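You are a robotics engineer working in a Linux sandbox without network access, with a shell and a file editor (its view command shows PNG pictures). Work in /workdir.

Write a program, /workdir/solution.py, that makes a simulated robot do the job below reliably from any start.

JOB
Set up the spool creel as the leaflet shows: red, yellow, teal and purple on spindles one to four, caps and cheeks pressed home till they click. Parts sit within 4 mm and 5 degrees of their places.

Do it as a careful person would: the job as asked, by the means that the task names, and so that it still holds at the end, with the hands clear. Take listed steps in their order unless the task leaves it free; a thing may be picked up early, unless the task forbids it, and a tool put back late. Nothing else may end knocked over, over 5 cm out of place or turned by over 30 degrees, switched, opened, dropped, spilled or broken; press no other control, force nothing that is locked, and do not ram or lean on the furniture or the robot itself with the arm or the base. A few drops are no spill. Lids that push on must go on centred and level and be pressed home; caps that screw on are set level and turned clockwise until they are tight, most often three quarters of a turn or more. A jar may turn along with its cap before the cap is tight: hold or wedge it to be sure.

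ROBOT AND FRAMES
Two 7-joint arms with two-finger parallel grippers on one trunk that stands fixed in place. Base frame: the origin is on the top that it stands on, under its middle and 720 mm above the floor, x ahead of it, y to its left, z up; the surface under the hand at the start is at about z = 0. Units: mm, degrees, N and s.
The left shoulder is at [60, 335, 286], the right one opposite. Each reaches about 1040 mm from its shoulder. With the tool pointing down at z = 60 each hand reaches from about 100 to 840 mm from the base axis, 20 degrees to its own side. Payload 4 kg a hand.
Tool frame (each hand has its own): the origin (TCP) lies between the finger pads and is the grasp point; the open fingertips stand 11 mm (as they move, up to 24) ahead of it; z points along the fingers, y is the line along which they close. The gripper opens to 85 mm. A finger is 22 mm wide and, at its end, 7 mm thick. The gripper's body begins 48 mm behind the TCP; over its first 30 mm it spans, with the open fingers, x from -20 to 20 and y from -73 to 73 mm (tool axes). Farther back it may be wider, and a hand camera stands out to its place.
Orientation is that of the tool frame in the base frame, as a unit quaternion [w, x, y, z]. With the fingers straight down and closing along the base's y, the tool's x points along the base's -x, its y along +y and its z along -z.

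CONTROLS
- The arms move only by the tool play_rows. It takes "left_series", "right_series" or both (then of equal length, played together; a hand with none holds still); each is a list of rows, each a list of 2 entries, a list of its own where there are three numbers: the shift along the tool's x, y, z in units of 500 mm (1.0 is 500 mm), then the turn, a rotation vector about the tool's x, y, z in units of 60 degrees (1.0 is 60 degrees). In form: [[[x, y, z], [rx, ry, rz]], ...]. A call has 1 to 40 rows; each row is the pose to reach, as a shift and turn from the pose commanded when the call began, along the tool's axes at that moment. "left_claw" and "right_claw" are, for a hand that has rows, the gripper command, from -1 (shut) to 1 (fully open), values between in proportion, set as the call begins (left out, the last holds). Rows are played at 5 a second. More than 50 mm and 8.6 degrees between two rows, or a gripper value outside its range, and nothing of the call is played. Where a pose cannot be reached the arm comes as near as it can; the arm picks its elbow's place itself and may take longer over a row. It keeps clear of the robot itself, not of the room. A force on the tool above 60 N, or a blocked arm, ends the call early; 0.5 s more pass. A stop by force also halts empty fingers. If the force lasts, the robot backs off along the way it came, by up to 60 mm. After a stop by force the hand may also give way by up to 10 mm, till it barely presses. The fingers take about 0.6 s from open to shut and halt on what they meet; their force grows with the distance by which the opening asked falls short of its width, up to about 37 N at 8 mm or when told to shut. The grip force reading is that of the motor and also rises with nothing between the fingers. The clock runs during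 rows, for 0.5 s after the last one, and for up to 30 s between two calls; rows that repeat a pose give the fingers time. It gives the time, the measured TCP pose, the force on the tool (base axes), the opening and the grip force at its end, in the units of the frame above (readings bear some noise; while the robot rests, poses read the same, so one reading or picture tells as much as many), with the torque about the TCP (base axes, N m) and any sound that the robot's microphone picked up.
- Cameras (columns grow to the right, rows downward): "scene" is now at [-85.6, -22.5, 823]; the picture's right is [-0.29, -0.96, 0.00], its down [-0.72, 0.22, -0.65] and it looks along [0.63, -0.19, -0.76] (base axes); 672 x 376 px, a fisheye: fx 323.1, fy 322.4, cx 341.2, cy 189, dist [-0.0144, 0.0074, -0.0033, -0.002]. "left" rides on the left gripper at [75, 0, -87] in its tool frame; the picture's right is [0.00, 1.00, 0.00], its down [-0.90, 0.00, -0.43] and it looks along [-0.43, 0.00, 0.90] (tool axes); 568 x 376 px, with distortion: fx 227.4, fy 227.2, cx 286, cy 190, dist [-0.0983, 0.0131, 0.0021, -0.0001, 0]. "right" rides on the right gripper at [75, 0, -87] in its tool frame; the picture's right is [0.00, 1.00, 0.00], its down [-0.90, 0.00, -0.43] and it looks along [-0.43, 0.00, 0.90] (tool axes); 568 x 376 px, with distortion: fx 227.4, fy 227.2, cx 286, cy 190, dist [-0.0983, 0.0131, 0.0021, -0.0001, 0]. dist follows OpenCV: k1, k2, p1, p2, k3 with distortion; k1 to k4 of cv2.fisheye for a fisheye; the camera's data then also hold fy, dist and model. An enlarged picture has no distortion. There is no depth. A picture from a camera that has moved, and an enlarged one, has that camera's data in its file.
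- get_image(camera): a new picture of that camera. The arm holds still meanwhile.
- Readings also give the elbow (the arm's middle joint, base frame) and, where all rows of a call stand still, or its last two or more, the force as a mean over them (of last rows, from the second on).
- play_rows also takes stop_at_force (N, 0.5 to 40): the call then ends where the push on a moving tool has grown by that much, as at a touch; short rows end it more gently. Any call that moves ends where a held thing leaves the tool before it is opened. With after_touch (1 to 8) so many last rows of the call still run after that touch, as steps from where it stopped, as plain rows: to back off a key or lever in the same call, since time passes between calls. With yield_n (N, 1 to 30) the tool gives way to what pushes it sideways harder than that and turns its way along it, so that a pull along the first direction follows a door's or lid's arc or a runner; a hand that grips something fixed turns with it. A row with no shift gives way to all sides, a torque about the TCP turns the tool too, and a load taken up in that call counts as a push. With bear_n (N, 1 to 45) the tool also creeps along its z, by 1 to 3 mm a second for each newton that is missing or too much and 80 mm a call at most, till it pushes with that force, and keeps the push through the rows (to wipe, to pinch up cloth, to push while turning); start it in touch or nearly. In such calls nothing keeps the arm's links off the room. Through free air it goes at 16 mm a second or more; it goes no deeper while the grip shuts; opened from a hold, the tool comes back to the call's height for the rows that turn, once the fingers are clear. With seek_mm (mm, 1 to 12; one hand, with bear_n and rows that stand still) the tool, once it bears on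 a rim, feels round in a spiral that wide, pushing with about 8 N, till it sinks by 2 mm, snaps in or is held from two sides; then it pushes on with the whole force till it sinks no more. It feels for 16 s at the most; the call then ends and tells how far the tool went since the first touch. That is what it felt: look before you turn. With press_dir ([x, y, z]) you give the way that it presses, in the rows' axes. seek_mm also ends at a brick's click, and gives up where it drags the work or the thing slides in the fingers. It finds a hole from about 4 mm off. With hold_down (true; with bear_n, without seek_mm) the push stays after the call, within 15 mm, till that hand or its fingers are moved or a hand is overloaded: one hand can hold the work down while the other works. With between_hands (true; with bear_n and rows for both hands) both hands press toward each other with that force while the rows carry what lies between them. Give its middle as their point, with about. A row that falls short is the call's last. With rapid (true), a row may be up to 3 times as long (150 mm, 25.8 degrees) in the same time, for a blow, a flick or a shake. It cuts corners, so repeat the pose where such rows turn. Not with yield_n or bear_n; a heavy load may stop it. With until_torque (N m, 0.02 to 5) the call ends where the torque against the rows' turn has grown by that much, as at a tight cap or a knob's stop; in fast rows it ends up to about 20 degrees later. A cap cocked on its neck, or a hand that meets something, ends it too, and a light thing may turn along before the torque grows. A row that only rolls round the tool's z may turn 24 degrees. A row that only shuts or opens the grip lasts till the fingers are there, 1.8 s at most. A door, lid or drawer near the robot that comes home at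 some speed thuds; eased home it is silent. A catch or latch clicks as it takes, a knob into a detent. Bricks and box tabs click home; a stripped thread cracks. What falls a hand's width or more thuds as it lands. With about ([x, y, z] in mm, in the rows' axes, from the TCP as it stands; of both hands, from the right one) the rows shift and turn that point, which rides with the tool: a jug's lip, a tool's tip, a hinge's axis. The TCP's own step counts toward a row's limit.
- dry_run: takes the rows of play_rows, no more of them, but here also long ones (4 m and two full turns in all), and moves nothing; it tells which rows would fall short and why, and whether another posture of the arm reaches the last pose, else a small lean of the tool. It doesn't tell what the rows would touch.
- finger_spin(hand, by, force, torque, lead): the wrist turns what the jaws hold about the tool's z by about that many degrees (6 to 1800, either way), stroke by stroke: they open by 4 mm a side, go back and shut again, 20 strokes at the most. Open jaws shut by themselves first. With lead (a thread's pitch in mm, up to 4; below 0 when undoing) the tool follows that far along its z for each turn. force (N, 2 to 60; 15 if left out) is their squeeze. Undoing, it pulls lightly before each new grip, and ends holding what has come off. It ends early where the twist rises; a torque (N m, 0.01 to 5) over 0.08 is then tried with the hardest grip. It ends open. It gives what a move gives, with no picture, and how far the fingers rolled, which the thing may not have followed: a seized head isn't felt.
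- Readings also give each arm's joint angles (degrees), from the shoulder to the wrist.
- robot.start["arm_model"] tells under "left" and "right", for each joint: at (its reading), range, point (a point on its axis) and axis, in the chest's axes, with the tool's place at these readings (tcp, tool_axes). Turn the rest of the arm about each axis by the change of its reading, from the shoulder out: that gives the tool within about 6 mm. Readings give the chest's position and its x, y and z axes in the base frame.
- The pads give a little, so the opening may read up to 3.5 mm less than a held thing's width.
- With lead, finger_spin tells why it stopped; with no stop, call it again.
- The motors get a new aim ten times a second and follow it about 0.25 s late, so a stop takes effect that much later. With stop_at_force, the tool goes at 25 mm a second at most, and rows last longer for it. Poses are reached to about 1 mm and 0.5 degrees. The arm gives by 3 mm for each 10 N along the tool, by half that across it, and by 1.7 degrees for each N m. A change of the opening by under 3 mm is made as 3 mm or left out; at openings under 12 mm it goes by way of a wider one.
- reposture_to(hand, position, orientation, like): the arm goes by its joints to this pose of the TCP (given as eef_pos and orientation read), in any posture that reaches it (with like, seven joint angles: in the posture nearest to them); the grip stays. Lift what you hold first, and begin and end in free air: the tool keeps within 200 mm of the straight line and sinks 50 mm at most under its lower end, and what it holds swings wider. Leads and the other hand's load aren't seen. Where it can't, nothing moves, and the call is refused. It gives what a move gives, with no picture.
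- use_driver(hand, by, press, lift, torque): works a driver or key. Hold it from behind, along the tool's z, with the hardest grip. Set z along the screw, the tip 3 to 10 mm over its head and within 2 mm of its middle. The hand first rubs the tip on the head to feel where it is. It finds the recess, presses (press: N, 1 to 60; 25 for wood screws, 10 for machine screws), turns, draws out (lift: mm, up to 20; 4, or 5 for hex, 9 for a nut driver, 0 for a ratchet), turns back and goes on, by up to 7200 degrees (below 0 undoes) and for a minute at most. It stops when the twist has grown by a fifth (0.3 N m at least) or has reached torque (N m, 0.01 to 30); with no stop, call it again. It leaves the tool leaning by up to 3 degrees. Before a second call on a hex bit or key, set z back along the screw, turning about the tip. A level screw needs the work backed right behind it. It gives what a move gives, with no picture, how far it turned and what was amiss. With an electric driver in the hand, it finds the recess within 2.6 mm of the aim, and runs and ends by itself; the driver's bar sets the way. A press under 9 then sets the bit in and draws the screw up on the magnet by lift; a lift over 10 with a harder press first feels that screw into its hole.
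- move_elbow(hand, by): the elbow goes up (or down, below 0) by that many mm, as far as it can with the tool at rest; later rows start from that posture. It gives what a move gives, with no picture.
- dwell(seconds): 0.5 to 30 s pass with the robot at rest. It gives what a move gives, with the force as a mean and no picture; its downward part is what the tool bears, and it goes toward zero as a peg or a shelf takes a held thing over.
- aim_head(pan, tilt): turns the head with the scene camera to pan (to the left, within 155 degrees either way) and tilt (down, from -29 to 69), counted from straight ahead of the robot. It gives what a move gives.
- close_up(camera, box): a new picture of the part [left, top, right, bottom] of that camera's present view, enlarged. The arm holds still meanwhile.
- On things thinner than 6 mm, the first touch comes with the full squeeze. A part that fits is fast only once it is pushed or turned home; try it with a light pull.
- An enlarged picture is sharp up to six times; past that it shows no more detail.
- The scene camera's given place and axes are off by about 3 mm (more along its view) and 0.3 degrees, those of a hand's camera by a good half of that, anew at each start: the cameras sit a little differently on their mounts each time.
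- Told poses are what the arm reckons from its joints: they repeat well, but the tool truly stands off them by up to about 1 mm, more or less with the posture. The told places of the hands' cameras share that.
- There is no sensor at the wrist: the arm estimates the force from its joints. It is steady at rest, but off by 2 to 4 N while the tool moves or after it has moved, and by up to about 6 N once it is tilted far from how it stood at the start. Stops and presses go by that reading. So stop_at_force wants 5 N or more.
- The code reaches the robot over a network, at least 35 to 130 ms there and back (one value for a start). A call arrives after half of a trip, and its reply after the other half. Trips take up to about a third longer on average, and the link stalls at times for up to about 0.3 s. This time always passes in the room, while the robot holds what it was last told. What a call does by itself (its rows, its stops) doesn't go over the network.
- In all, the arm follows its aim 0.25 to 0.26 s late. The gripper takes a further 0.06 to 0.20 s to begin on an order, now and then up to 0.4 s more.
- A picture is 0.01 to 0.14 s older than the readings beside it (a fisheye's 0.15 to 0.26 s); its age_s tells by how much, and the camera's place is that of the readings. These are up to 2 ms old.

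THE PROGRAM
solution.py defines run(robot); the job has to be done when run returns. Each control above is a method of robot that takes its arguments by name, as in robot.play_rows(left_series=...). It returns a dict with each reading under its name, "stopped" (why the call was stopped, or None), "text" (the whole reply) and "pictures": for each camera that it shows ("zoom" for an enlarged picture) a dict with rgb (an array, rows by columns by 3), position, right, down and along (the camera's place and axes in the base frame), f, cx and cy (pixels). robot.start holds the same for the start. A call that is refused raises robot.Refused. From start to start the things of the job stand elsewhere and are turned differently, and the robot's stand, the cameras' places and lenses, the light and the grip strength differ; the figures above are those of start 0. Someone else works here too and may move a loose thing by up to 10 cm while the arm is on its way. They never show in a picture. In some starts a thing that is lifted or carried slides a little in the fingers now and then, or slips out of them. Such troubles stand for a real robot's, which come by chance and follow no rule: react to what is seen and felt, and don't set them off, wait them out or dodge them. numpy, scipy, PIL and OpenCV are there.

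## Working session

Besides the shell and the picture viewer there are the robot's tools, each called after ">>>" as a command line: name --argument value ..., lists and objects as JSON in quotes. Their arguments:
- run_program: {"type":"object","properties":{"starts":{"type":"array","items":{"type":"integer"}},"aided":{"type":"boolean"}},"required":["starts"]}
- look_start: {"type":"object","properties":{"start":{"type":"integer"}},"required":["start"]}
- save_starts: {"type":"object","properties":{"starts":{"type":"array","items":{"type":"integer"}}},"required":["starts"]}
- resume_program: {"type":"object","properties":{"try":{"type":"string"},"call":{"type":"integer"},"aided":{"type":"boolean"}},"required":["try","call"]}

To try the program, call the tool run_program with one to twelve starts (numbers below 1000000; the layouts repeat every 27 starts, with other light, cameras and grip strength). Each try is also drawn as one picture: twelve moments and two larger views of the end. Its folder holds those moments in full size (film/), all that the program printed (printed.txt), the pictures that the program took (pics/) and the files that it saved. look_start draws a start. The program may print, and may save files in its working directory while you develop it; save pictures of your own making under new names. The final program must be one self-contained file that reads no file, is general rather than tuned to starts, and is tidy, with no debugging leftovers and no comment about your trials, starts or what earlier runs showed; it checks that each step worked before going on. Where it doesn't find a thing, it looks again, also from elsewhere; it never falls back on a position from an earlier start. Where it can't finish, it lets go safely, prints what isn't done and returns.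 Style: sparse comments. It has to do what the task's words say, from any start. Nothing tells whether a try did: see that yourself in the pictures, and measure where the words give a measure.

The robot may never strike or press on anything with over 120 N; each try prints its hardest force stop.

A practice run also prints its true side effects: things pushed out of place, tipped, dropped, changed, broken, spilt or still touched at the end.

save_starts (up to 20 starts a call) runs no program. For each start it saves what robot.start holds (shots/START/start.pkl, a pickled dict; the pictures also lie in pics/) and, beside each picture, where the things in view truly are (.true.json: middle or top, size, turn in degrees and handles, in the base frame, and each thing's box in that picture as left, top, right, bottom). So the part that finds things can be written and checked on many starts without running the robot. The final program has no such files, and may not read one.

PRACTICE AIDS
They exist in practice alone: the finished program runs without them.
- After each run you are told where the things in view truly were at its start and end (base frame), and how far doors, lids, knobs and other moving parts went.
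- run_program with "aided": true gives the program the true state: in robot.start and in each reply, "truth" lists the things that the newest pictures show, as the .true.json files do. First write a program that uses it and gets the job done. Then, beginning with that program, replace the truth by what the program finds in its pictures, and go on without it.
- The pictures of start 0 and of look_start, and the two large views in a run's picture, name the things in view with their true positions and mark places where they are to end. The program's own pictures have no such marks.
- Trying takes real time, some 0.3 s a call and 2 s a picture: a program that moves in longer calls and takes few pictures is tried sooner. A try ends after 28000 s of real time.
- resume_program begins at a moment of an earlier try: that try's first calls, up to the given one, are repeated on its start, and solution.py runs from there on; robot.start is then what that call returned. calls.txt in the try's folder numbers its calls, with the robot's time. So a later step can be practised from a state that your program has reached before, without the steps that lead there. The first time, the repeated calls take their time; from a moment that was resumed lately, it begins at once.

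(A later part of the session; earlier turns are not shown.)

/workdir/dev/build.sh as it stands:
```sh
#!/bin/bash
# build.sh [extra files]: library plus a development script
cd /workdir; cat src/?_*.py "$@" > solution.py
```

>>> run_program --starts '[20,21,22,23,24,25,26]'

```text
start 20: the program ran to its end; ended at 1012 s after 497 calls; force stops 0; side effects: none; picture: runs/040_start20/film.png
truly, at the start (base frame, mm): creel base middle [342.0, -181.0, 58.0], turned -85.0 degrees; felt brake washer middle [244.0, 212.0, 19.0], turned -90.0 degrees; red yarn spool middle [379.0, 38.0, 35.0], turned 130.0 degrees; felt brake washer middle [298.0, 212.0, 19.0], turned -90.0 degrees; yellow yarn spool middle [119.0, 176.0, 35.0], turned -6.0 degrees; felt brake washer middle [352.0, 212.0, 19.0], turned -90.0 degrees; teal yarn spool middle [535.0, 252.0, 35.0], turned 105.0 degrees; felt brake washer middle [406.0, 212.0, 19.0], turned -90.0 degrees; purple yarn spool middle [175.0, -181.0, 35.0], turned -171.0 degrees; tension bar middle [274.0, -487.0, 21.0], turned -96.0 degrees; tension bar middle [268.0, -542.0, 21.0], turned -96.0 degrees; reed middle [262.0, -597.0, 47.0], turned -6.0 degrees; stop cap middle [271.0, 85.0, 10.0], turned -110.0 degrees; stop cap middle [278.0, 326.0, 10.0], turned -154.0 degrees; stop cap middle [233.0, 41.0, 10.0], turned -23.0 degrees; stop cap middle [141.0, 336.0, 10.0], turned 4.0 degrees
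truly, at the end (base frame, mm): creel base middle [342.0, -181.0, 58.0], turned -85.0 degrees; felt brake washer middle [392.0, -212.0, 28.0], turned 166.0 degrees; red yarn spool middle [381.0, -73.0, 65.0], turned 135.0 degrees; felt brake washer middle [398.0, -282.0, 28.0], turned -130.0 degrees; yellow yarn spool middle [385.0, -141.0, 65.0], turned -61.0 degrees; felt brake washer middle [386.0, -142.0, 28.0], turned 67.0 degrees; teal yarn spool middle [392.0, -212.0, 65.0], turned 95.0 degrees; felt brake washer middle [380.0, -72.0, 28.0], turned -128.0 degrees; purple yarn spool middle [397.0, -282.0, 65.0], turned -91.0 degrees; tension bar middle [324.0, -182.0, 66.0], turned 5.0 degrees; tension bar middle [281.0, -186.0, 66.0], turned 5.0 degrees; reed middle [302.0, -184.0, 68.0], turned 95.0 degrees; stop cap middle [380.0, -72.0, 113.0], turned 179.0 degrees; stop cap middle [398.0, -282.0, 113.0], turned -134.0 degrees; stop cap middle [386.0, -142.0, 113.0], turned -123.0 degrees; stop cap middle [392.0, -212.0, 113.0], turned -22.0 degrees
The creel is set up.

start 21: the program ran to its end; ended at 1071 s after 533 calls; force stops 0; side effects: none; picture: runs/040_start21/film.png
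truly, at the start (base frame, mm): creel base middle [335.0, 113.0, 58.0], turned 88.0 degrees; felt brake washer middle [323.0, 523.0, 19.0], turned -90.0 degrees; red yarn spool middle [343.0, 366.0, 35.0], turned -125.0 degrees; felt brake washer middle [377.0, 523.0, 19.0], turned -90.0 degrees; yellow yarn spool middle [139.0, 106.0, 35.0], turned 37.0 degrees; felt brake washer middle [431.0, 523.0, 19.0], turned -90.0 degrees; felt brake washer middle [485.0, 523.0, 19.0], turned -90.0 degrees; purple yarn spool middle [153.0, 195.0, 35.0], turned -100.0 degrees; tension bar middle [269.0, -153.0, 21.0], turned -92.0 degrees; tension bar middle [267.0, -208.0, 21.0], turned -92.0 degrees; reed middle [265.0, -263.0, 47.0], turned -2.0 degrees; stop cap middle [404.0, 714.0, 10.0], turned -53.0 degrees; stop cap middle [27.0, 453.0, 10.0], turned 72.0 degrees; stop cap middle [408.0, 401.0, 10.0], turned -85.0 degrees; stop cap middle [455.0, 440.0, 10.0], turned -106.0 degrees; slotted cheek middle [207.0, -81.0, 43.0], turned -92.0 degrees
truly, at the end (base frame, mm): creel base middle [335.0, 113.0, 58.0], turned 88.0 degrees; felt brake washer middle [292.0, 220.0, 28.0], turned -138.0 degrees; red yarn spool middle [283.0, 9.0, 65.0], turned -128.0 degrees; felt brake washer middle [287.0, 80.0, 28.0], turned -71.0 degrees; yellow yarn spool middle [287.0, 81.0, 65.0], turned 19.0 degrees; felt brake washer middle [290.0, 150.0, 28.0], turned 158.0 degrees; teal yarn spool middle [289.0, 149.0, 65.0], turned -84.0 degrees; felt brake washer middle [283.0, 11.0, 28.0], turned 176.0 degrees; purple yarn spool middle [293.0, 221.0, 65.0], turned -117.0 degrees; tension bar middle [353.0, 112.0, 66.0], turned -2.0 degrees; tension bar middle [396.0, 110.0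, 66.0], turned -2.0 degrees; reed middle [374.0, 113.0, 68.0], turned 88.0 degrees; stop cap middle [292.0, 220.0, 113.0], turned -131.0 degrees; stop cap middle [289.0, 150.0, 113.0], turned 24.0 degrees; stop cap middle [283.0, 10.0, 113.0], turned 153.0 degrees; stop cap middle [286.0, 80.0, 113.0], turned 137.0 degrees
The creel is set up.

start 22: the program ran to its end; ended at 1027 s after 512 calls; force stops 0; side effects: none; picture: runs/040_start22/film.png
truly, at the start (base frame, mm): creel base middle [284.0, 70.0, 58.0], turned -87.0 degrees; felt brake washer middle [294.0, 365.0, 19.0], turned -85.0 degrees; red yarn spool middle [167.0, 352.0, 35.0], turned 52.0 degrees; felt brake washer middle [348.0, 370.0, 19.0], turned -85.0 degrees; yellow yarn spool middle [147.0, -28.0, 35.0], turned -84.0 degrees; felt brake washer middle [401.0, 375.0, 19.0], turned -85.0 degrees; teal yarn spool middle [27.0, 160.0, 35.0], turned -78.0 degrees; felt brake washer middle [455.0, 380.0, 19.0], turned -85.0 degrees; purple yarn spool middle [277.0, 281.0, 35.0], turned -7.0 degrees; tension bar middle [249.0, -236.0, 21.0], turned -93.0 degrees; tension bar middle [246.0, -290.0, 21.0], turned -93.0 degrees; reed middle [243.0, -346.0, 47.0], turned -3.0 degrees; stop cap middle [541.0, 459.0, 10.0], turned 87.0 degrees; stop cap middle [300.0, 499.0, 10.0], turned 179.0 degrees; stop cap middle [289.0, 576.0, 10.0], turned 67.0 degrees; slotted cheek middle [188.0, -163.0, 43.0], turned -93.0 degrees
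truly, at the end (base frame, mm): creel base middle [284.0, 70.0, 58.0], turned -87.0 degrees; felt brake washer middle [336.0, -33.0, 28.0], turned 66.0 degrees; red yarn spool middle [326.0, 177.0, 65.0], turned 40.0 degrees; felt brake washer middle [326.0, 176.0, 28.0], turned -79.0 degrees; yellow yarn spool middle [330.0, 107.0, 65.0], turned -81.0 degrees; felt brake washer middle [330.0, 108.0, 28.0], turned -126.0 degrees; teal yarn spool middle [333.0, 38.0, 65.0], turned -166.0 degrees; felt brake washer middle [333.0, 37.0, 28.0], turned -110.0 degrees; purple yarn spool middle [336.0, -32.0, 65.0], turned -21.0 degrees; tension bar middle [266.0, 69.0, 66.0], turned 3.0 degrees; tension bar middle [223.0, 67.0, 66.0], turned -177.0 degrees; reed middle [244.0, 67.0, 68.0], turned 93.0 degrees; stop cap middle [329.0, 107.0, 113.0], turned -3.0 degrees; stop cap middle [333.0, 37.0, 113.0], turned 78.0 degrees; stop cap middle [326.0, 177.0, 113.0], turned -129.0 degrees; stop cap middle [336.0, -33.0, 113.0], turned -64.0 degrees
The creel is set up.

start 23: the program ran to its end; ended at 954 s after 488 calls; force stops 0; side effects: none; picture: runs/040_start23/film.png
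truly, at the start (base frame, mm): creel base middle [260.0, 56.0, 58.0], turned -25.0 degrees; felt brake washer middle [223.0, 475.0, 19.0], turned -89.0 degrees; red yarn spool middle [551.0, 322.0, 35.0], turned 28.0 degrees; felt brake washer middle [277.0, 476.0, 19.0], turned -89.0 degrees; yellow yarn spool middle [220.0, 269.0, 35.0], turned 147.0 degrees; felt brake washer middle [331.0, 476.0, 19.0], turned -89.0 degrees; teal yarn spool middle [492.0, 425.0, 35.0], turned -163.0 degrees; felt brake washer middle [385.0, 477.0, 19.0], turned -89.0 degrees; purple yarn spool middle [425.0, 276.0, 35.0], turned 94.0 degrees; tension bar middle [251.0, -228.0, 21.0], turned -93.0 degrees; tension bar middle [248.0, -282.0, 21.0], turned -93.0 degrees; reed middle [245.0, -338.0, 47.0], turned -3.0 degrees; stop cap middle [302.0, 257.0, 10.0], turned -15.0 degrees; stop cap middle [177.0, 399.0, 10.0], turned 133.0 degrees; stop cap middle [312.0, 631.0, 10.0], turned -140.0 degrees; slotted cheek middle [190.0, -155.0, 43.0], turned -93.0 degrees
truly, at the end (base frame, mm): creel base middle [260.0, 56.0, 58.0], turned -25.0 degrees; red yarn spool middle [186.0, 144.0, 65.0], turned -115.0 degrees; yellow yarn spool middle [249.0, 113.0, 65.0], turned 167.0 degrees; felt brake washer middle [248.0, 113.0, 28.0], turned 173.0 degrees; teal yarn spool middle [311.0, 83.0, 65.0], turned 126.0 degrees; felt brake washer middle [375.0, 54.0, 28.0], turned -127.0 degrees; purple yarn spool middle [374.0, 53.0, 65.0], turned 40.0 degrees; tension bar middle [253.0, 39.0, 66.0], turned -115.0 degrees; tension bar middle [234.0, 1.0, 66.0], turned -115.0 degrees; reed middle [244.0, 20.0, 68.0], turned 155.0 degrees; stop cap middle [249.0, 113.0, 113.0], turned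 -26.0 degrees; stop cap middle [312.0, 84.0, 113.0], turned 153.0 degrees; stop cap middle [185.0, 143.0, 113.0], turned 104.0 degrees; stop cap middle [375.0, 54.0, 113.0], turned -40.0 degrees; slotted cheek middle [153.0, 63.0, 47.0], turned -26.0 degrees; slotted cheek middle [334.0, -23.0, 47.0], turned -26.0 degrees
The creel is set up.

start 24: the program ran to its end; ended at 1582 s after 851 calls; force stops 0; side effects: none; picture: runs/040_start24/film.png
truly, at the start (base frame, mm): creel base middle [199.0, 161.0, 58.0], turned 9.0 degrees; felt brake washer middle [232.0, 416.0, 19.0], turned -91.0 degrees; red yarn spool middle [437.0, 301.0, 35.0], turned -84.0 degrees; felt brake washer middle [286.0, 415.0, 19.0], turned -91.0 degrees; yellow yarn spool middle [319.0, 9.0, 35.0], turned -78.0 degrees; felt brake washer middle [340.0, 414.0, 19.0], turned -91.0 degrees; teal yarn spool middle [404.0, 552.0, 35.0], turned -60.0 degrees; felt brake washer middle [394.0, 413.0, 19.0], turned -91.0 degrees; purple yarn spool middle [463.0, 207.0, 35.0], turned 17.0 degrees; tension bar middle [252.0, -238.0, 21.0], turned -81.0 degrees; tension bar middle [261.0, -292.0, 21.0], turned -81.0 degrees; reed middle [269.0, -347.0, 47.0], turned 9.0 degrees; stop cap middle [333.0, 557.0, 10.0], turned 153.0 degrees; stop cap middle [370.0, 485.0, 18.0], turned 122.0 degrees; stop cap middle [342.0, 320.0, 10.0], turned -134.0 degrees; slotted cheek middle [178.0, -179.0, 43.0], turned -81.0 degrees
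truly, at the end (base frame, mm): creel base middle [199.0, 161.0, 58.0], turned 9.0 degrees; red yarn spool middle [87.0, 192.0, 65.0], turned -81.0 degrees; felt brake washer middle [89.0, 192.0, 28.0], turned -129.0 degrees; yellow yarn spool middle [158.0, 203.0, 65.0], turned -84.0 degrees; felt brake washer middle [296.0, 222.0, 28.0], turned -70.0 degrees; teal yarn spool middle [228.0, 213.0, 65.0], turned -171.0 degrees; felt brake washer middle [227.0, 212.0, 28.0], turned -128.0 degrees; purple yarn spool middle [297.0, 223.0, 65.0], turned -34.0 degrees; tension bar middle [203.0, 142.0, 66.0], turned -81.0 degrees; tension bar middle [208.0, 101.0, 66.0], turned -81.0 degrees; reed middle [205.0, 122.0, 68.0], turned -171.0 degrees; stop cap middle [227.0, 212.0, 113.0], turned 71.0 degrees; stop cap middle [296.0, 223.0, 113.0], turned 70.0 degrees; stop cap middle [88.0, 191.0, 113.0], turned 124.0 degrees; stop cap middle [158.0, 202.0, 113.0], turned -124.0 degrees; slotted cheek middle [106.0, 106.0, 47.0], turned -171.0 degrees
The creel is set up.

start 25: the program ran to its end; ended at 962 s after 476 calls; force stops 0; side effects: none; picture: runs/040_start25/film.png
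truly, at the start (base frame, mm): creel base middle [293.0, -86.0, 58.0], turned 86.0 degrees; felt brake washer middle [194.0, 262.0, 19.0], turned -90.0 degrees; red yarn spool middle [29.0, 221.0, 35.0], turned -5.0 degrees; felt brake washer middle [248.0, 262.0, 19.0], turned -90.0 degrees; yellow yarn spool middle [23.0, 117.0, 35.0], turned -24.0 degrees; felt brake washer middle [302.0, 262.0, 19.0], turned -90.0 degrees; teal yarn spool middle [222.0, 138.0, 35.0], turned 22.0 degrees; felt brake washer middle [356.0, 262.0, 19.0], turned -90.0 degrees; purple yarn spool middle [451.0, 249.0, 35.0], turned -160.0 degrees; tension bar middle [268.0, -368.0, 21.0], turned -95.0 degrees; tension bar middle [263.0, -422.0, 21.0], turned -95.0 degrees; reed middle [259.0, -478.0, 47.0], turned -5.0 degrees; stop cap middle [491.0, 324.0, 10.0], turned 126.0 degrees; stop cap middle [444.0, 345.0, 10.0], turned -110.0 degrees; stop cap middle [396.0, 159.0, 10.0], turned 80.0 degrees; slotted cheek middle [209.0, -293.0, 43.0], turned -95.0 degrees
truly, at the end (base frame, mm): creel base middle [293.0, -86.0, 58.0], turned 86.0 degrees; red yarn spool middle [239.0, -187.0, 65.0], turned 141.0 degrees; felt brake washer middle [245.0, -118.0, 28.0], turned -76.0 degrees; yellow yarn spool middle [245.0, -117.0, 65.0], turned -15.0 degrees; felt brake washer middle [249.0, -48.0, 28.0], turned -112.0 degrees; teal yarn spool middle [248.0, -48.0, 65.0], turned -12.0 degrees; felt brake washer middle [253.0, 22.0, 28.0], turned -171.0 degrees; purple yarn spool middle [253.0, 22.0, 65.0], turned -165.0 degrees; tension bar middle [312.0, -87.0, 66.0], turned -4.0 degrees; tension bar middle [354.0, -89.0, 66.0], turned 176.0 degrees; reed middle [333.0, -88.0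, 68.0], turned 86.0 degrees; stop cap middle [244.0, -117.0, 113.0], turned 2.0 degrees; stop cap middle [253.0, 22.0, 113.0], turned 131.0 degrees; stop cap middle [249.0, -48.0, 113.0], turned -174.0 degrees; stop cap middle [240.0, -187.0, 113.0], turned 46.0 degrees; slotted cheek middle [327.0, -188.0, 47.0], turned -94.0 degrees
The creel is set up.

start 26: the program ran to its end; ended at 1061 s after 527 calls; force stops 0; side effects: none; picture: runs/040_start26/film.png
truly, at the start (base frame, mm): creel base middle [330.0, 33.0, 58.0], turned -86.0 degrees; felt brake washer middle [223.0, 407.0, 19.0], turned -93.0 degrees; red yarn spool middle [631.0, 342.0, 35.0], turned 82.0 degrees; felt brake washer middle [277.0, 404.0, 19.0], turned -93.0 degrees; yellow yarn spool middle [118.0, 65.0, 35.0], turned -77.0 degrees; felt brake washer middle [331.0, 400.0, 19.0], turned -93.0 degrees; teal yarn spool middle [351.0, 303.0, 35.0], turned -2.0 degrees; felt brake washer middle [384.0, 397.0, 19.0], turned -93.0 degrees; purple yarn spool middle [181.0, 148.0, 35.0], turned 47.0 degrees; tension bar middle [275.0, -285.0, 21.0], turned -80.0 degrees; tension bar middle [285.0, -340.0, 21.0], turned -80.0 degrees; reed middle [294.0, -394.0, 47.0], turned 10.0 degrees; stop cap middle [276.0, 234.0, 10.0], turned 48.0 degrees; stop cap middle [495.0, 363.0, 10.0], turned -64.0 degrees; stop cap middle [70.0, 253.0, 10.0], turned -142.0 degrees; stop cap middle [175.0, 328.0, 10.0], turned 151.0 degrees
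truly, at the end (base frame, mm): creel base middle [330.0, 33.0, 58.0], turned -86.0 degrees; felt brake washer middle [374.0, 71.0, 28.0], turned 137.0 degrees; red yarn spool middle [370.0, 142.0, 65.0], turned -3.0 degrees; felt brake washer middle [379.0, 2.0, 28.0], turned 71.0 degrees; yellow yarn spool middle [374.0, 70.0, 65.0], turned -74.0 degrees; felt brake washer middle [383.0, -69.0, 28.0], turned -77.0 degrees; teal yarn spool middle [380.0, 2.0, 65.0], turned -88.0 degrees; felt brake washer middle [370.0, 140.0, 28.0], turned -62.0 degrees; purple yarn spool middle [383.0, -70.0, 65.0], turned 36.0 degrees; tension bar middle [311.0, 33.0, 66.0], turned 4.0 degrees; tension bar middle [269.0, 30.0, 66.0], turned -176.0 degrees; reed middle [290.0, 31.0, 68.0], turned 94.0 degrees; stop cap middle [370.0, 141.0, 113.0], turned 36.0 degrees; stop cap middle [374.0, 71.0, 113.0], turned -95.0 degrees; stop cap middle [383.0, -69.0, 113.0], turned -153.0 degrees; stop cap middle [379.0, 1.0, 113.0], turned 155.0 degrees
The creel is set up.
```

```bash
cd /workdir; ls runs/040_start24; head -c 1500 runs/040_start24/calls.txt; echo; for s in 20 21 22 23 24 25 26; do echo "== $s: $(grep -ci 'left the tool' runs/040_start$s/calls.txt)"; done
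```

```text
calls.txt
film
film.png
pics
printed.txt
solution.py
1 6.6 s reposture_to
2 13.2 s reposture_to
3 15.9 s reposture_to
4 18.0 s reposture_to
5 19.1 s aim_head
6 19.2 s get_image
7 19.3 s close_up
8 19.4 s close_up
9 19.5 s close_up
10 32.4 s reposture_to
11 34.9 s reposture_to
12 35.0 s close_up
13 39.0 s reposture_to
14 39.1 s close_up
15 46.0 s reposture_to
16 46.1 s close_up
17 50.9 s reposture_to
18 55.0 s reposture_to
19 59.2 s reposture_to
20 63.4 s reposture_to
21 63.4 s close_up
22 66.5 s reposture_to
23 69.0 s reposture_to
24 72.1 s reposture_to
25 74.6 s reposture_to
26 74.7 s close_up
27 80.6 s reposture_to
28 80.7 s close_up
29 86.7 s reposture_to
30 86.8 s close_up
31 91.0 s reposture_to
32 91.1 s close_up
33 98.5 s reposture_to
34 105.1 s reposture_to
35 107.7 s reposture_to
36 110.3 s reposture_to
37 110.4 s close_up
38 110.6 s close_up
39 117.7 s reposture_to
40 122.6 s reposture_to
41 123.8 s play_rows
42 123.8 s close_up
43 125.2 s close_up
44 130.3 s play_rows
45 130.4 s close_up
46 132.6 s play_rows
47 134.7 s play_rows
48 136.1 s play_rows
49 138.0 s play_rows
50 139.2 s reposture_to
51 143.6 s reposture_to
52 148.1 s reposture_to
53 152.5 s reposture_to
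54 156.9 s reposture_to
55 158.1 s reposture_to
56 158.1 s close_up
57 158.3 s close_up
58 158.6 s close_up
59 162.0 s play_rows
60 163.2 s play_rows
61 164.3 s play_rows
62 165.5 s play_rows
63 172.9 s play_rows
64 174.3 s play_rows
65 176.3 s play_rows
66 176.3 s close_up
67 178.5 s reposture_to
68 180.2 s reposture_to
69 182.5 s reposture_to
70 184.1 s re
== 20: 0
== 21: 0
== 22: 0
== 23: 0
== 24: 0
== 25: 0
== 26: 0
```

View /workdir/runs/040_start24/film.png

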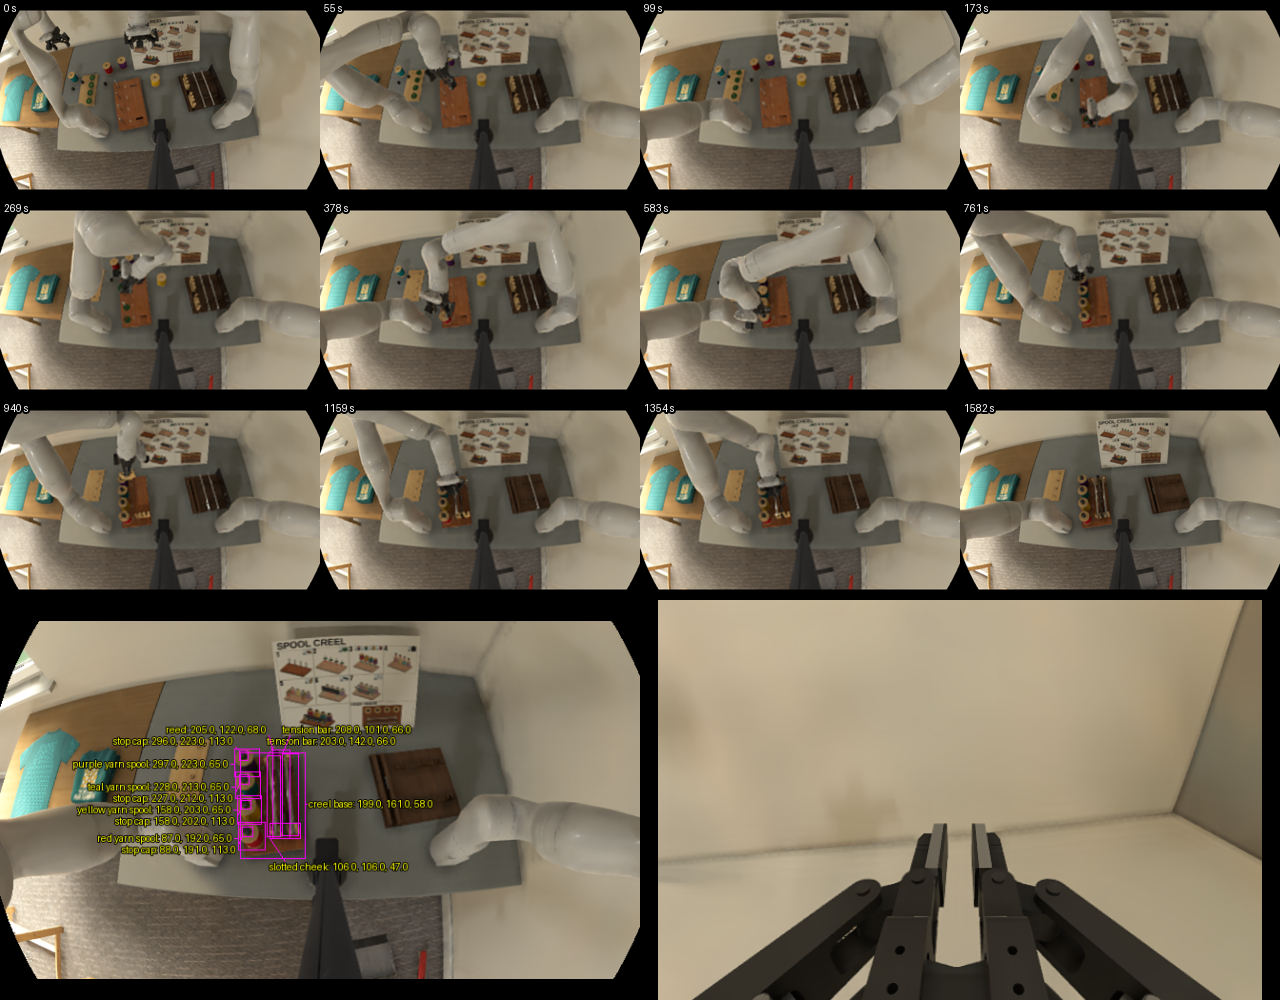

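```bash
cd /workdir; awk '$2>=1040 {printf "%s:%s:%s ", $1,$2,substr($4,1,4)}' runs/040_start24/calls.txt | fold -w 220 | head -40; ls runs/040_start24/pics | tail -60 | tr '\n' ' '; cat dev/mont.py
```

```text
511:1041.8:repo 512:1044.9:repo 513:1047.3:repo 514:1049.3:play 515:1049.4:clos 516:1054.6:play 517:1054.7:clos 518:1057.2:play 519:1058.6:play 520:1059.9:play 521:1061.9:play 522:1066.0:repo 523:1066.1:clos 524:1066.4:c
los 525:1071.0:play 526:1072.1:play 527:1074.2:play 528:1075.4:play 529:1076.5:play 530:1077.9:play 531:1080.6:repo 532:1080.7:clos 533:1081.0:clos 534:1085.8:play 535:1087.0:play 536:1088.2:play 537:1090.3:play 538:1091
.5:play 539:1092.7:play 540:1094.0:play 541:1095.2:play 542:1097.2:play 543:1098.4:play 544:1099.7:play 545:1100.9:play 546:1102.1:play 547:1103.3:play 548:1105.4:play 549:1106.6:play 550:1107.7:play 551:1109.0:play 552:
1110.2:play 553:1111.4:play 554:1112.6:play 555:1114.7:play 556:1115.9:play 557:1117.2:play 558:1118.5:play 559:1122.5:repo 560:1122.6:clos 561:1122.9:clos 562:1123.5:clos 563:1127.8:play 564:1129.0:play 565:1131.2:play 
566:1132.3:play 567:1133.7:play 568:1136.8:repo 569:1139.8:repo 570:1139.9:clos 571:1140.2:clos 572:1145.3:play 573:1146.4:play 574:1147.6:play 575:1149.8:play 576:1150.9:play 577:1152.1:play 578:1153.4:play 579:1154.6:p
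lay 580:1156.8:play 581:1157.9:play 582:1159.1:play 583:1160.4:play 584:1161.5:play 585:1162.7:play 586:1164.9:play 587:1166.1:play 588:1167.3:play 589:1168.5:play 590:1169.7:play 591:1170.9:play 592:1172.1:play 593:1174
.2:play 594:1175.4:play 595:1176.6:play 596:1177.8:play 597:1179.2:play 598:1182.5:repo 599:1182.5:clos 600:1182.9:clos 601:1187.4:play 602:1188.6:play 603:1189.8:play 604:1190.9:play 605:1193.3:play 606:1194.6:play 607:
1195.7:play 608:1197.1:play 609:1199.8:repo 610:1199.9:clos 611:1200.2:clos 612:1200.7:clos 613:1205.1:play 614:1206.3:play 615:1208.6:play 616:1209.7:play 617:1210.9:play 618:1212.2:play 619:1213.4:play 620:1215.6:play 
621:1216.8:play 622:1218.0:play 623:1219.3:play 624:1220.5:play 625:1222.8:play 626:1224.0:play 627:1225.2:play 628:1226.5:play 629:1227.7:play 630:1228.9:play 631:1230.1:play 632:1231.7:play 633:1232.7:play 634:1234.0:p
lay 635:1235.1:play 636:1236.3:play 637:1237.5:play 638:1239.7:play 639:1240.9:play 640:1242.1:play 641:1243.5:play 642:1248.5:repo 643:1248.5:clos 644:1248.8:clos 645:1253.9:play 646:1255.1:play 647:1256.3:play 648:1257
.4:play 649:1259.8:play 650:1261.0:play 651:1262.2:play 652:1263.5:play 653:1264.7:play 654:1265.9:play 655:1267.1:play 656:1269.2:play 657:1270.4:play 658:1271.6:play 659:1272.9:play 660:1274.1:play 661:1275.2:play 662:
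1276.4:play 663:1278.6:play 664:1279.8:play 665:1280.9:play 666:1282.2:play 667:1283.4:play 668:1284.6:play 669:1285.8:play 670:1287.4:play 671:1288.4:play 672:1289.7:play 673:1290.8:play 674:1292.0:play 675:1293.3:play 
676:1295.6:play 677:1296.9:play 678:1298.0:play 679:1299.3:play 680:1300.5:play 681:1301.7:play 682:1304.1:play 683:1305.3:play 684:1306.5:play 685:1307.7:play 686:1309.1:play 687:1311.8:repo 688:1311.9:clos 689:1312.3:c
los 690:1316.9:play 691:1318.1:play 692:1319.3:play 693:1321.7:play 694:1323.0:play 695:1324.1:play 696:1325.5:play 697:1328.4:repo 698:1328.5:clos 699:1328.9:clos 700:1333.1:play 701:1334.3:play 702:1335.5:play 703:1336
.7:play 704:1339.2:play 705:1340.5:play 706:1341.7:play 707:1343.0:play 708:1344.1:play 709:1345.3:play 710:1347.9:play 711:1349.2:play 712:1350.4:play 713:1351.7:play 714:1352.9:play 715:1354.1:play 716:1355.2:play 717:
1357.7:play 718:1359.0:play 719:1360.1:play 720:1361.4:play 721:1362.6:play 722:1364.8:play 723:1366.0:play 724:1367.2:play 725:1368.5:play 726:1369.7:play 727:1370.9:play 728:1372.0:play 729:1373.8:play 730:1374.8:play 
731:1376.2:play 732:1379.2:repo 733:1379.3:clos 734:1379.7:clos 735:1384.5:play 736:1385.7:play 737:1386.9:play 738:1389.3:play 739:1390.6:play 740:1391.8:play 741:1393.1:play 742:1394.3:play 743:1396.8:play 744:1398.0:p
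lay 745:1399.2:play 746:1400.5:play 747:1401.7:play 748:1404.1:play 749:1405.3:play 750:1406.5:play 751:1407.8:play 752:1409.0:play 753:1410.2:play 754:1412.4:play 755:1413.6:play 756:1414.8:play 757:1416.1:play 758:1417
.5:play 759:1419.5:repo 760:1419.6:clos 761:1419.9:clos 762:1425.0:play 763:1426.2:play 764:1427.4:play 765:1428.6:play 766:1430.9:play 767:1432.1:play 768:1433.3:play 769:1434.7:play 770:1437.6:repo 771:1440.4:repo 772:
1440.5:clos 773:1440.9:clos 774:1441.4:clos 775:1445.7:play 776:1446.9:play 777:1448.0:play 778:1450.5:play 779:1451.7:play 780:1452.9:play 781:1454.2:play 782:1455.4:play 783:1458.0:play 784:1459.2:play 785:1460.4:play 
786:1461.7:play 787:1462.9:play 788:1464.0:play 789:1466.4:play 790:1467.6:play 791:1468.8:play 792:1470.2:play 793:1471.3:play 794:1472.5:play 795:1473.7:play 796:1475.4:play 797:1476.4:play 798:1477.7:play 799:1478.8:p
lay 800:1480.0:play 801:1481.2:play 802:1483.0:play 803:1484.0:play 804:1485.3:play 805:1487.7:repo 806:1487.7:clos 807:1488.1:clos 808:1492.6:play 809:1493.7:play 810:1494.9:play 811:1497.3:play 812:1498.6:play 813:1499
.8:play 814:1501.0:play 815:1502.2:play 816:1504.8:play 817:1506.0:play 818:1507.2:play 819:1508.5:play 820:1509.7:play 821:1512.7:play 822:1514.3:play 823:1515.9:play 824:1516.0:clos 825:1521.4:repo 826:1526.6:repo 827:
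1526.7:clos 828:1529.8:repo 829:1532.5:repo 830:1533.5:play 831:1533.5:clos 832:1538.9:play 833:1539.0:clos 834:1541.4:play 835:1542.6:play 836:1544.0:play 837:1546.0:play 838:1549.3:repo 839:1549.4:clos 840:1549.7:clos 
841:1550.4:clos 842:1554.9:play 843:1556.1:play 844:1559.1:play 845:1560.3:play 846:1562.0:play 847:1562.1:clos 848:1565.9:repo 849:1566.0:clos 850:1575.2:repo 851:1581.6:repo 626_zoom.json 626_zoom.png 655_zoom.json 655_zoom.png 656_zoom.json 656_zoom.png 666_zoom.json 666_zoom.png 667_zoom.json 667_zoom.png 668_zoom.json 668_zoom.png 700_zoom.json 700_zoom.png 701_zoom.json 701_zoom.png 746_zoom.json 746_zoom.png 747_zoom.json 747_zoom.png 756_zoom.json 756_zoom.png 757_zoom.json 757_zoom.png 792_zoom.json 792_zoom.png 793_zoom.json 793_zoom.png 819_zoom.json 819_zoom.png 820_zoom.json 820_zoom.png 832_zoom.json 832_zoom.png 833_zoom.json 833_zoom.png 834_zoom.json 834_zoom.png 866_zoom.json 866_zoom.png 867_zoom.json 867_zoom.png 885_zoom.json 885_zoom.png 888_zoom.json 888_zoom.png 892_zoom.json 892_zoom.png 894_zoom.json 894_zoom.png 900_zoom.json 900_zoom.png 901_zoom.json 901_zoom.png 902_zoom.json 902_zoom.png 908_zoom.json 908_zoom.png 910_zoom.json 910_zoom.png import sys,cv2,numpy as np
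def mont(files,out,cols=2,scale=1.0):
    ims=[cv2.imread(f) if isinstance(f,str) else f for f in files]
    ims=[cv2.resize(i,None,fx=scale,fy=scale,interpolation=cv2.INTER_AREA if scale<1 else cv2.INTER_CUBIC) for i in ims]
    h=max(i.shape[0] for i in ims);w=max(i.shape[1] for i in ims)
    rows=(len(ims)+cols-1)//cols
    m=np.zeros((rows*h,cols*w,3),np.uint8)
    for k,i in enumerate(ims): m[k//cols*h:k//cols*h+i.shape[0],k%cols*w:k%cols*w+i.shape[1]]=i
    cv2.imwrite(out,m)
if __name__=='__main__': mont(sys.argv[4:],sys.argv[1],int(sys.argv[2]),float(sys.argv[3]))
```

```bash
cd /workdir; ls runs/040_start24/pics | grep png | tr '\n' ' ' | tail -c 900; echo; P=runs/040_start24/pics; L=($(ls $P | grep zoom.png | tail -42)); echo ${L[@]}; cat $P/${L[0]%.png}.json | head -c 700
```

```text
ng 417_zoom.png 424_zoom.png 436_zoom.png 439_zoom.png 445_zoom.png 446_zoom.png 450_zoom.png 452_zoom.png 458_zoom.png 459_zoom.png 460_zoom.png 469_zoom.png 470_zoom.png 471_zoom.png 485_zoom.png 499_zoom.png 506_zoom.png 508_zoom.png 515_zoom.png 516_zoom.png 517_zoom.png 525_zoom.png 537_zoom.png 542_zoom.png 544_zoom.png 551_zoom.png 552_zoom.png 559_zoom.png 562_zoom.png 569_zoom.png 571_zoom.png 577_zoom.png 578_zoom.png 586_zoom.png 587_zoom.png 615_zoom.png 616_zoom.png 617_zoom.png 625_zoom.png 626_zoom.png 655_zoom.png 656_zoom.png 666_zoom.png 667_zoom.png 668_zoom.png 700_zoom.png 701_zoom.png 746_zoom.png 747_zoom.png 756_zoom.png 757_zoom.png 792_zoom.png 793_zoom.png 819_zoom.png 820_zoom.png 832_zoom.png 833_zoom.png 834_zoom.png 866_zoom.png 867_zoom.png 885_zoom.png 888_zoom.png 892_zoom.png 894_zoom.png 900_zoom.png 901_zoom.png 902_zoom.png 908_zoom.png 910_zoom.png 
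559_zoom.png 562_zoom.png 569_zoom.png 571_zoom.png 577_zoom.png 578_zoom.png 586_zoom.png 587_zoom.png 615_zoom.png 616_zoom.png 617_zoom.png 625_zoom.png 626_zoom.png 655_zoom.png 656_zoom.png 666_zoom.png 667_zoom.png 668_zoom.png 700_zoom.png 701_zoom.png 746_zoom.png 747_zoom.png 756_zoom.png 757_zoom.png 792_zoom.png 793_zoom.png 819_zoom.png 820_zoom.png 832_zoom.png 833_zoom.png 834_zoom.png 866_zoom.png 867_zoom.png 885_zoom.png 888_zoom.png 892_zoom.png 894_zoom.png 900_zoom.png 901_zoom.png 902_zoom.png 908_zoom.png 910_zoom.png
{"position": [240.6, 125.8, 268.9], "right": [0.1534, -0.9882, -0.0077], "down": [-0.9833, -0.1534, 0.0972], "along": [-0.0972, -0.0072, -0.9953], "f": 224.9, "cx": 285.1, "cy": 172.2, "age_s": 0.033}
```

```bash
cd /workdir; P=runs/040_start24/pics; dev/py dev/mont.py /tmp/m.png 3 0.9 $P/{562,571,577,578,586,587,625,626,867}_zoom.png
```

```text
(no output)
```

View /tmp/m.png

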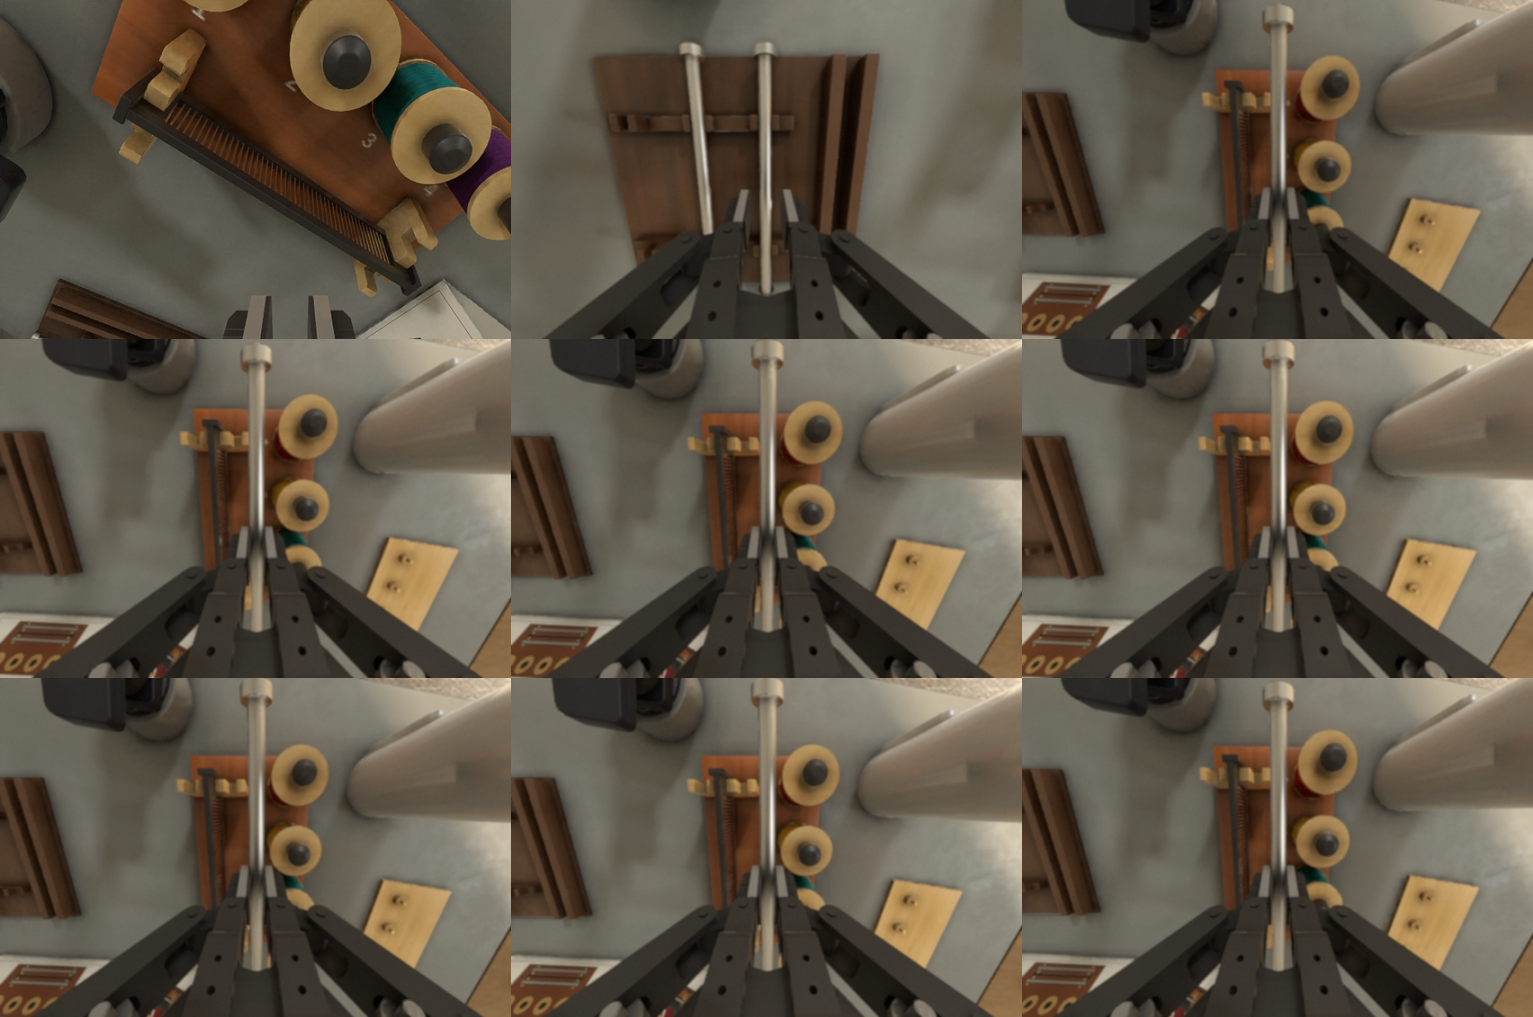

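```bash
cd /workdir; dev/build.sh dev/log.py; cat dev/resume.sh
```

```text
#!/bin/bash
# resume.sh RUN CALL [extra files]: dev build that begins with the state dumped at that call
cd /workdir; r=$1; n=$2; shift 2
python3 -c "
import base64,zlib
print('import base64, zlib; _STATE = pickle.loads(zlib.decompress(base64.b64decode(%r)))' % base64.b64encode(zlib.compress(open('runs/$r/state/$n.pkl','rb').read())))" > /tmp/state.py
dev/build.sh dev/log.py /tmp/state.py "$@"
```

>>> run_program --starts '[24]' --aided true

```text
start 24: the program ran to its end; ended at 1079 s after 529 calls; force stops 0; side effects: none; picture: runs/041_start24/film.png
truly, at the start (base frame, mm): creel base middle [199.0, 161.0, 58.0], turned 9.0 degrees; felt brake washer middle [232.0, 416.0, 19.0], turned -91.0 degrees; red yarn spool middle [437.0, 301.0, 35.0], turned -84.0 degrees; felt brake washer middle [286.0, 415.0, 19.0], turned -91.0 degrees; yellow yarn spool middle [319.0, 9.0, 35.0], turned -78.0 degrees; felt brake washer middle [340.0, 414.0, 19.0], turned -91.0 degrees; teal yarn spool middle [404.0, 552.0, 35.0], turned -60.0 degrees; felt brake washer middle [394.0, 413.0, 19.0], turned -91.0 degrees; purple yarn spool middle [463.0, 207.0, 35.0], turned 17.0 degrees; tension bar middle [252.0, -238.0, 21.0], turned -81.0 degrees; tension bar middle [261.0, -292.0, 21.0], turned -81.0 degrees; reed middle [269.0, -347.0, 47.0], turned 9.0 degrees; stop cap middle [333.0, 557.0, 10.0], turned 153.0 degrees; stop cap middle [370.0, 485.0, 18.0], turned 122.0 degrees; stop cap middle [342.0, 320.0, 10.0], turned -134.0 degrees; slotted cheek middle [178.0, -179.0, 43.0], turned -81.0 degrees
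truly, at the end (base frame, mm): creel base middle [199.0, 161.0, 58.0], turned 9.0 degrees; red yarn spool middle [88.0, 192.0, 65.0], turned -30.0 degrees; felt brake washer middle [158.0, 202.0, 28.0], turned -146.0 degrees; yellow yarn spool middle [158.0, 202.0, 65.0], turned -84.0 degrees; felt brake washer middle [227.0, 212.0, 28.0], turned -103.0 degrees; teal yarn spool middle [227.0, 213.0, 65.0], turned -172.0 degrees; felt brake washer middle [88.0, 191.0, 28.0], turned 163.0 degrees; purple yarn spool middle [297.0, 223.0, 65.0], turned -49.0 degrees; tension bar middle [202.0, 142.0, 66.0], turned -81.0 degrees; tension bar middle [208.0, 101.0, 66.0], turned -81.0 degrees; reed middle [205.0, 122.0, 68.0], turned -171.0 degrees; stop cap middle [227.0, 212.0, 113.0], turned 87.0 degrees; stop cap middle [296.0, 223.0, 113.0], turned 70.0 degrees; stop cap middle [88.0, 192.0, 113.0], turned 129.0 degrees; stop cap middle [158.0, 202.0, 113.0], turned -95.0 degrees; slotted cheek middle [106.0, 106.0, 47.0], turned -171.0 degrees
The creel is set up.
sim 1079 s, 529 calls, cpu 73
```

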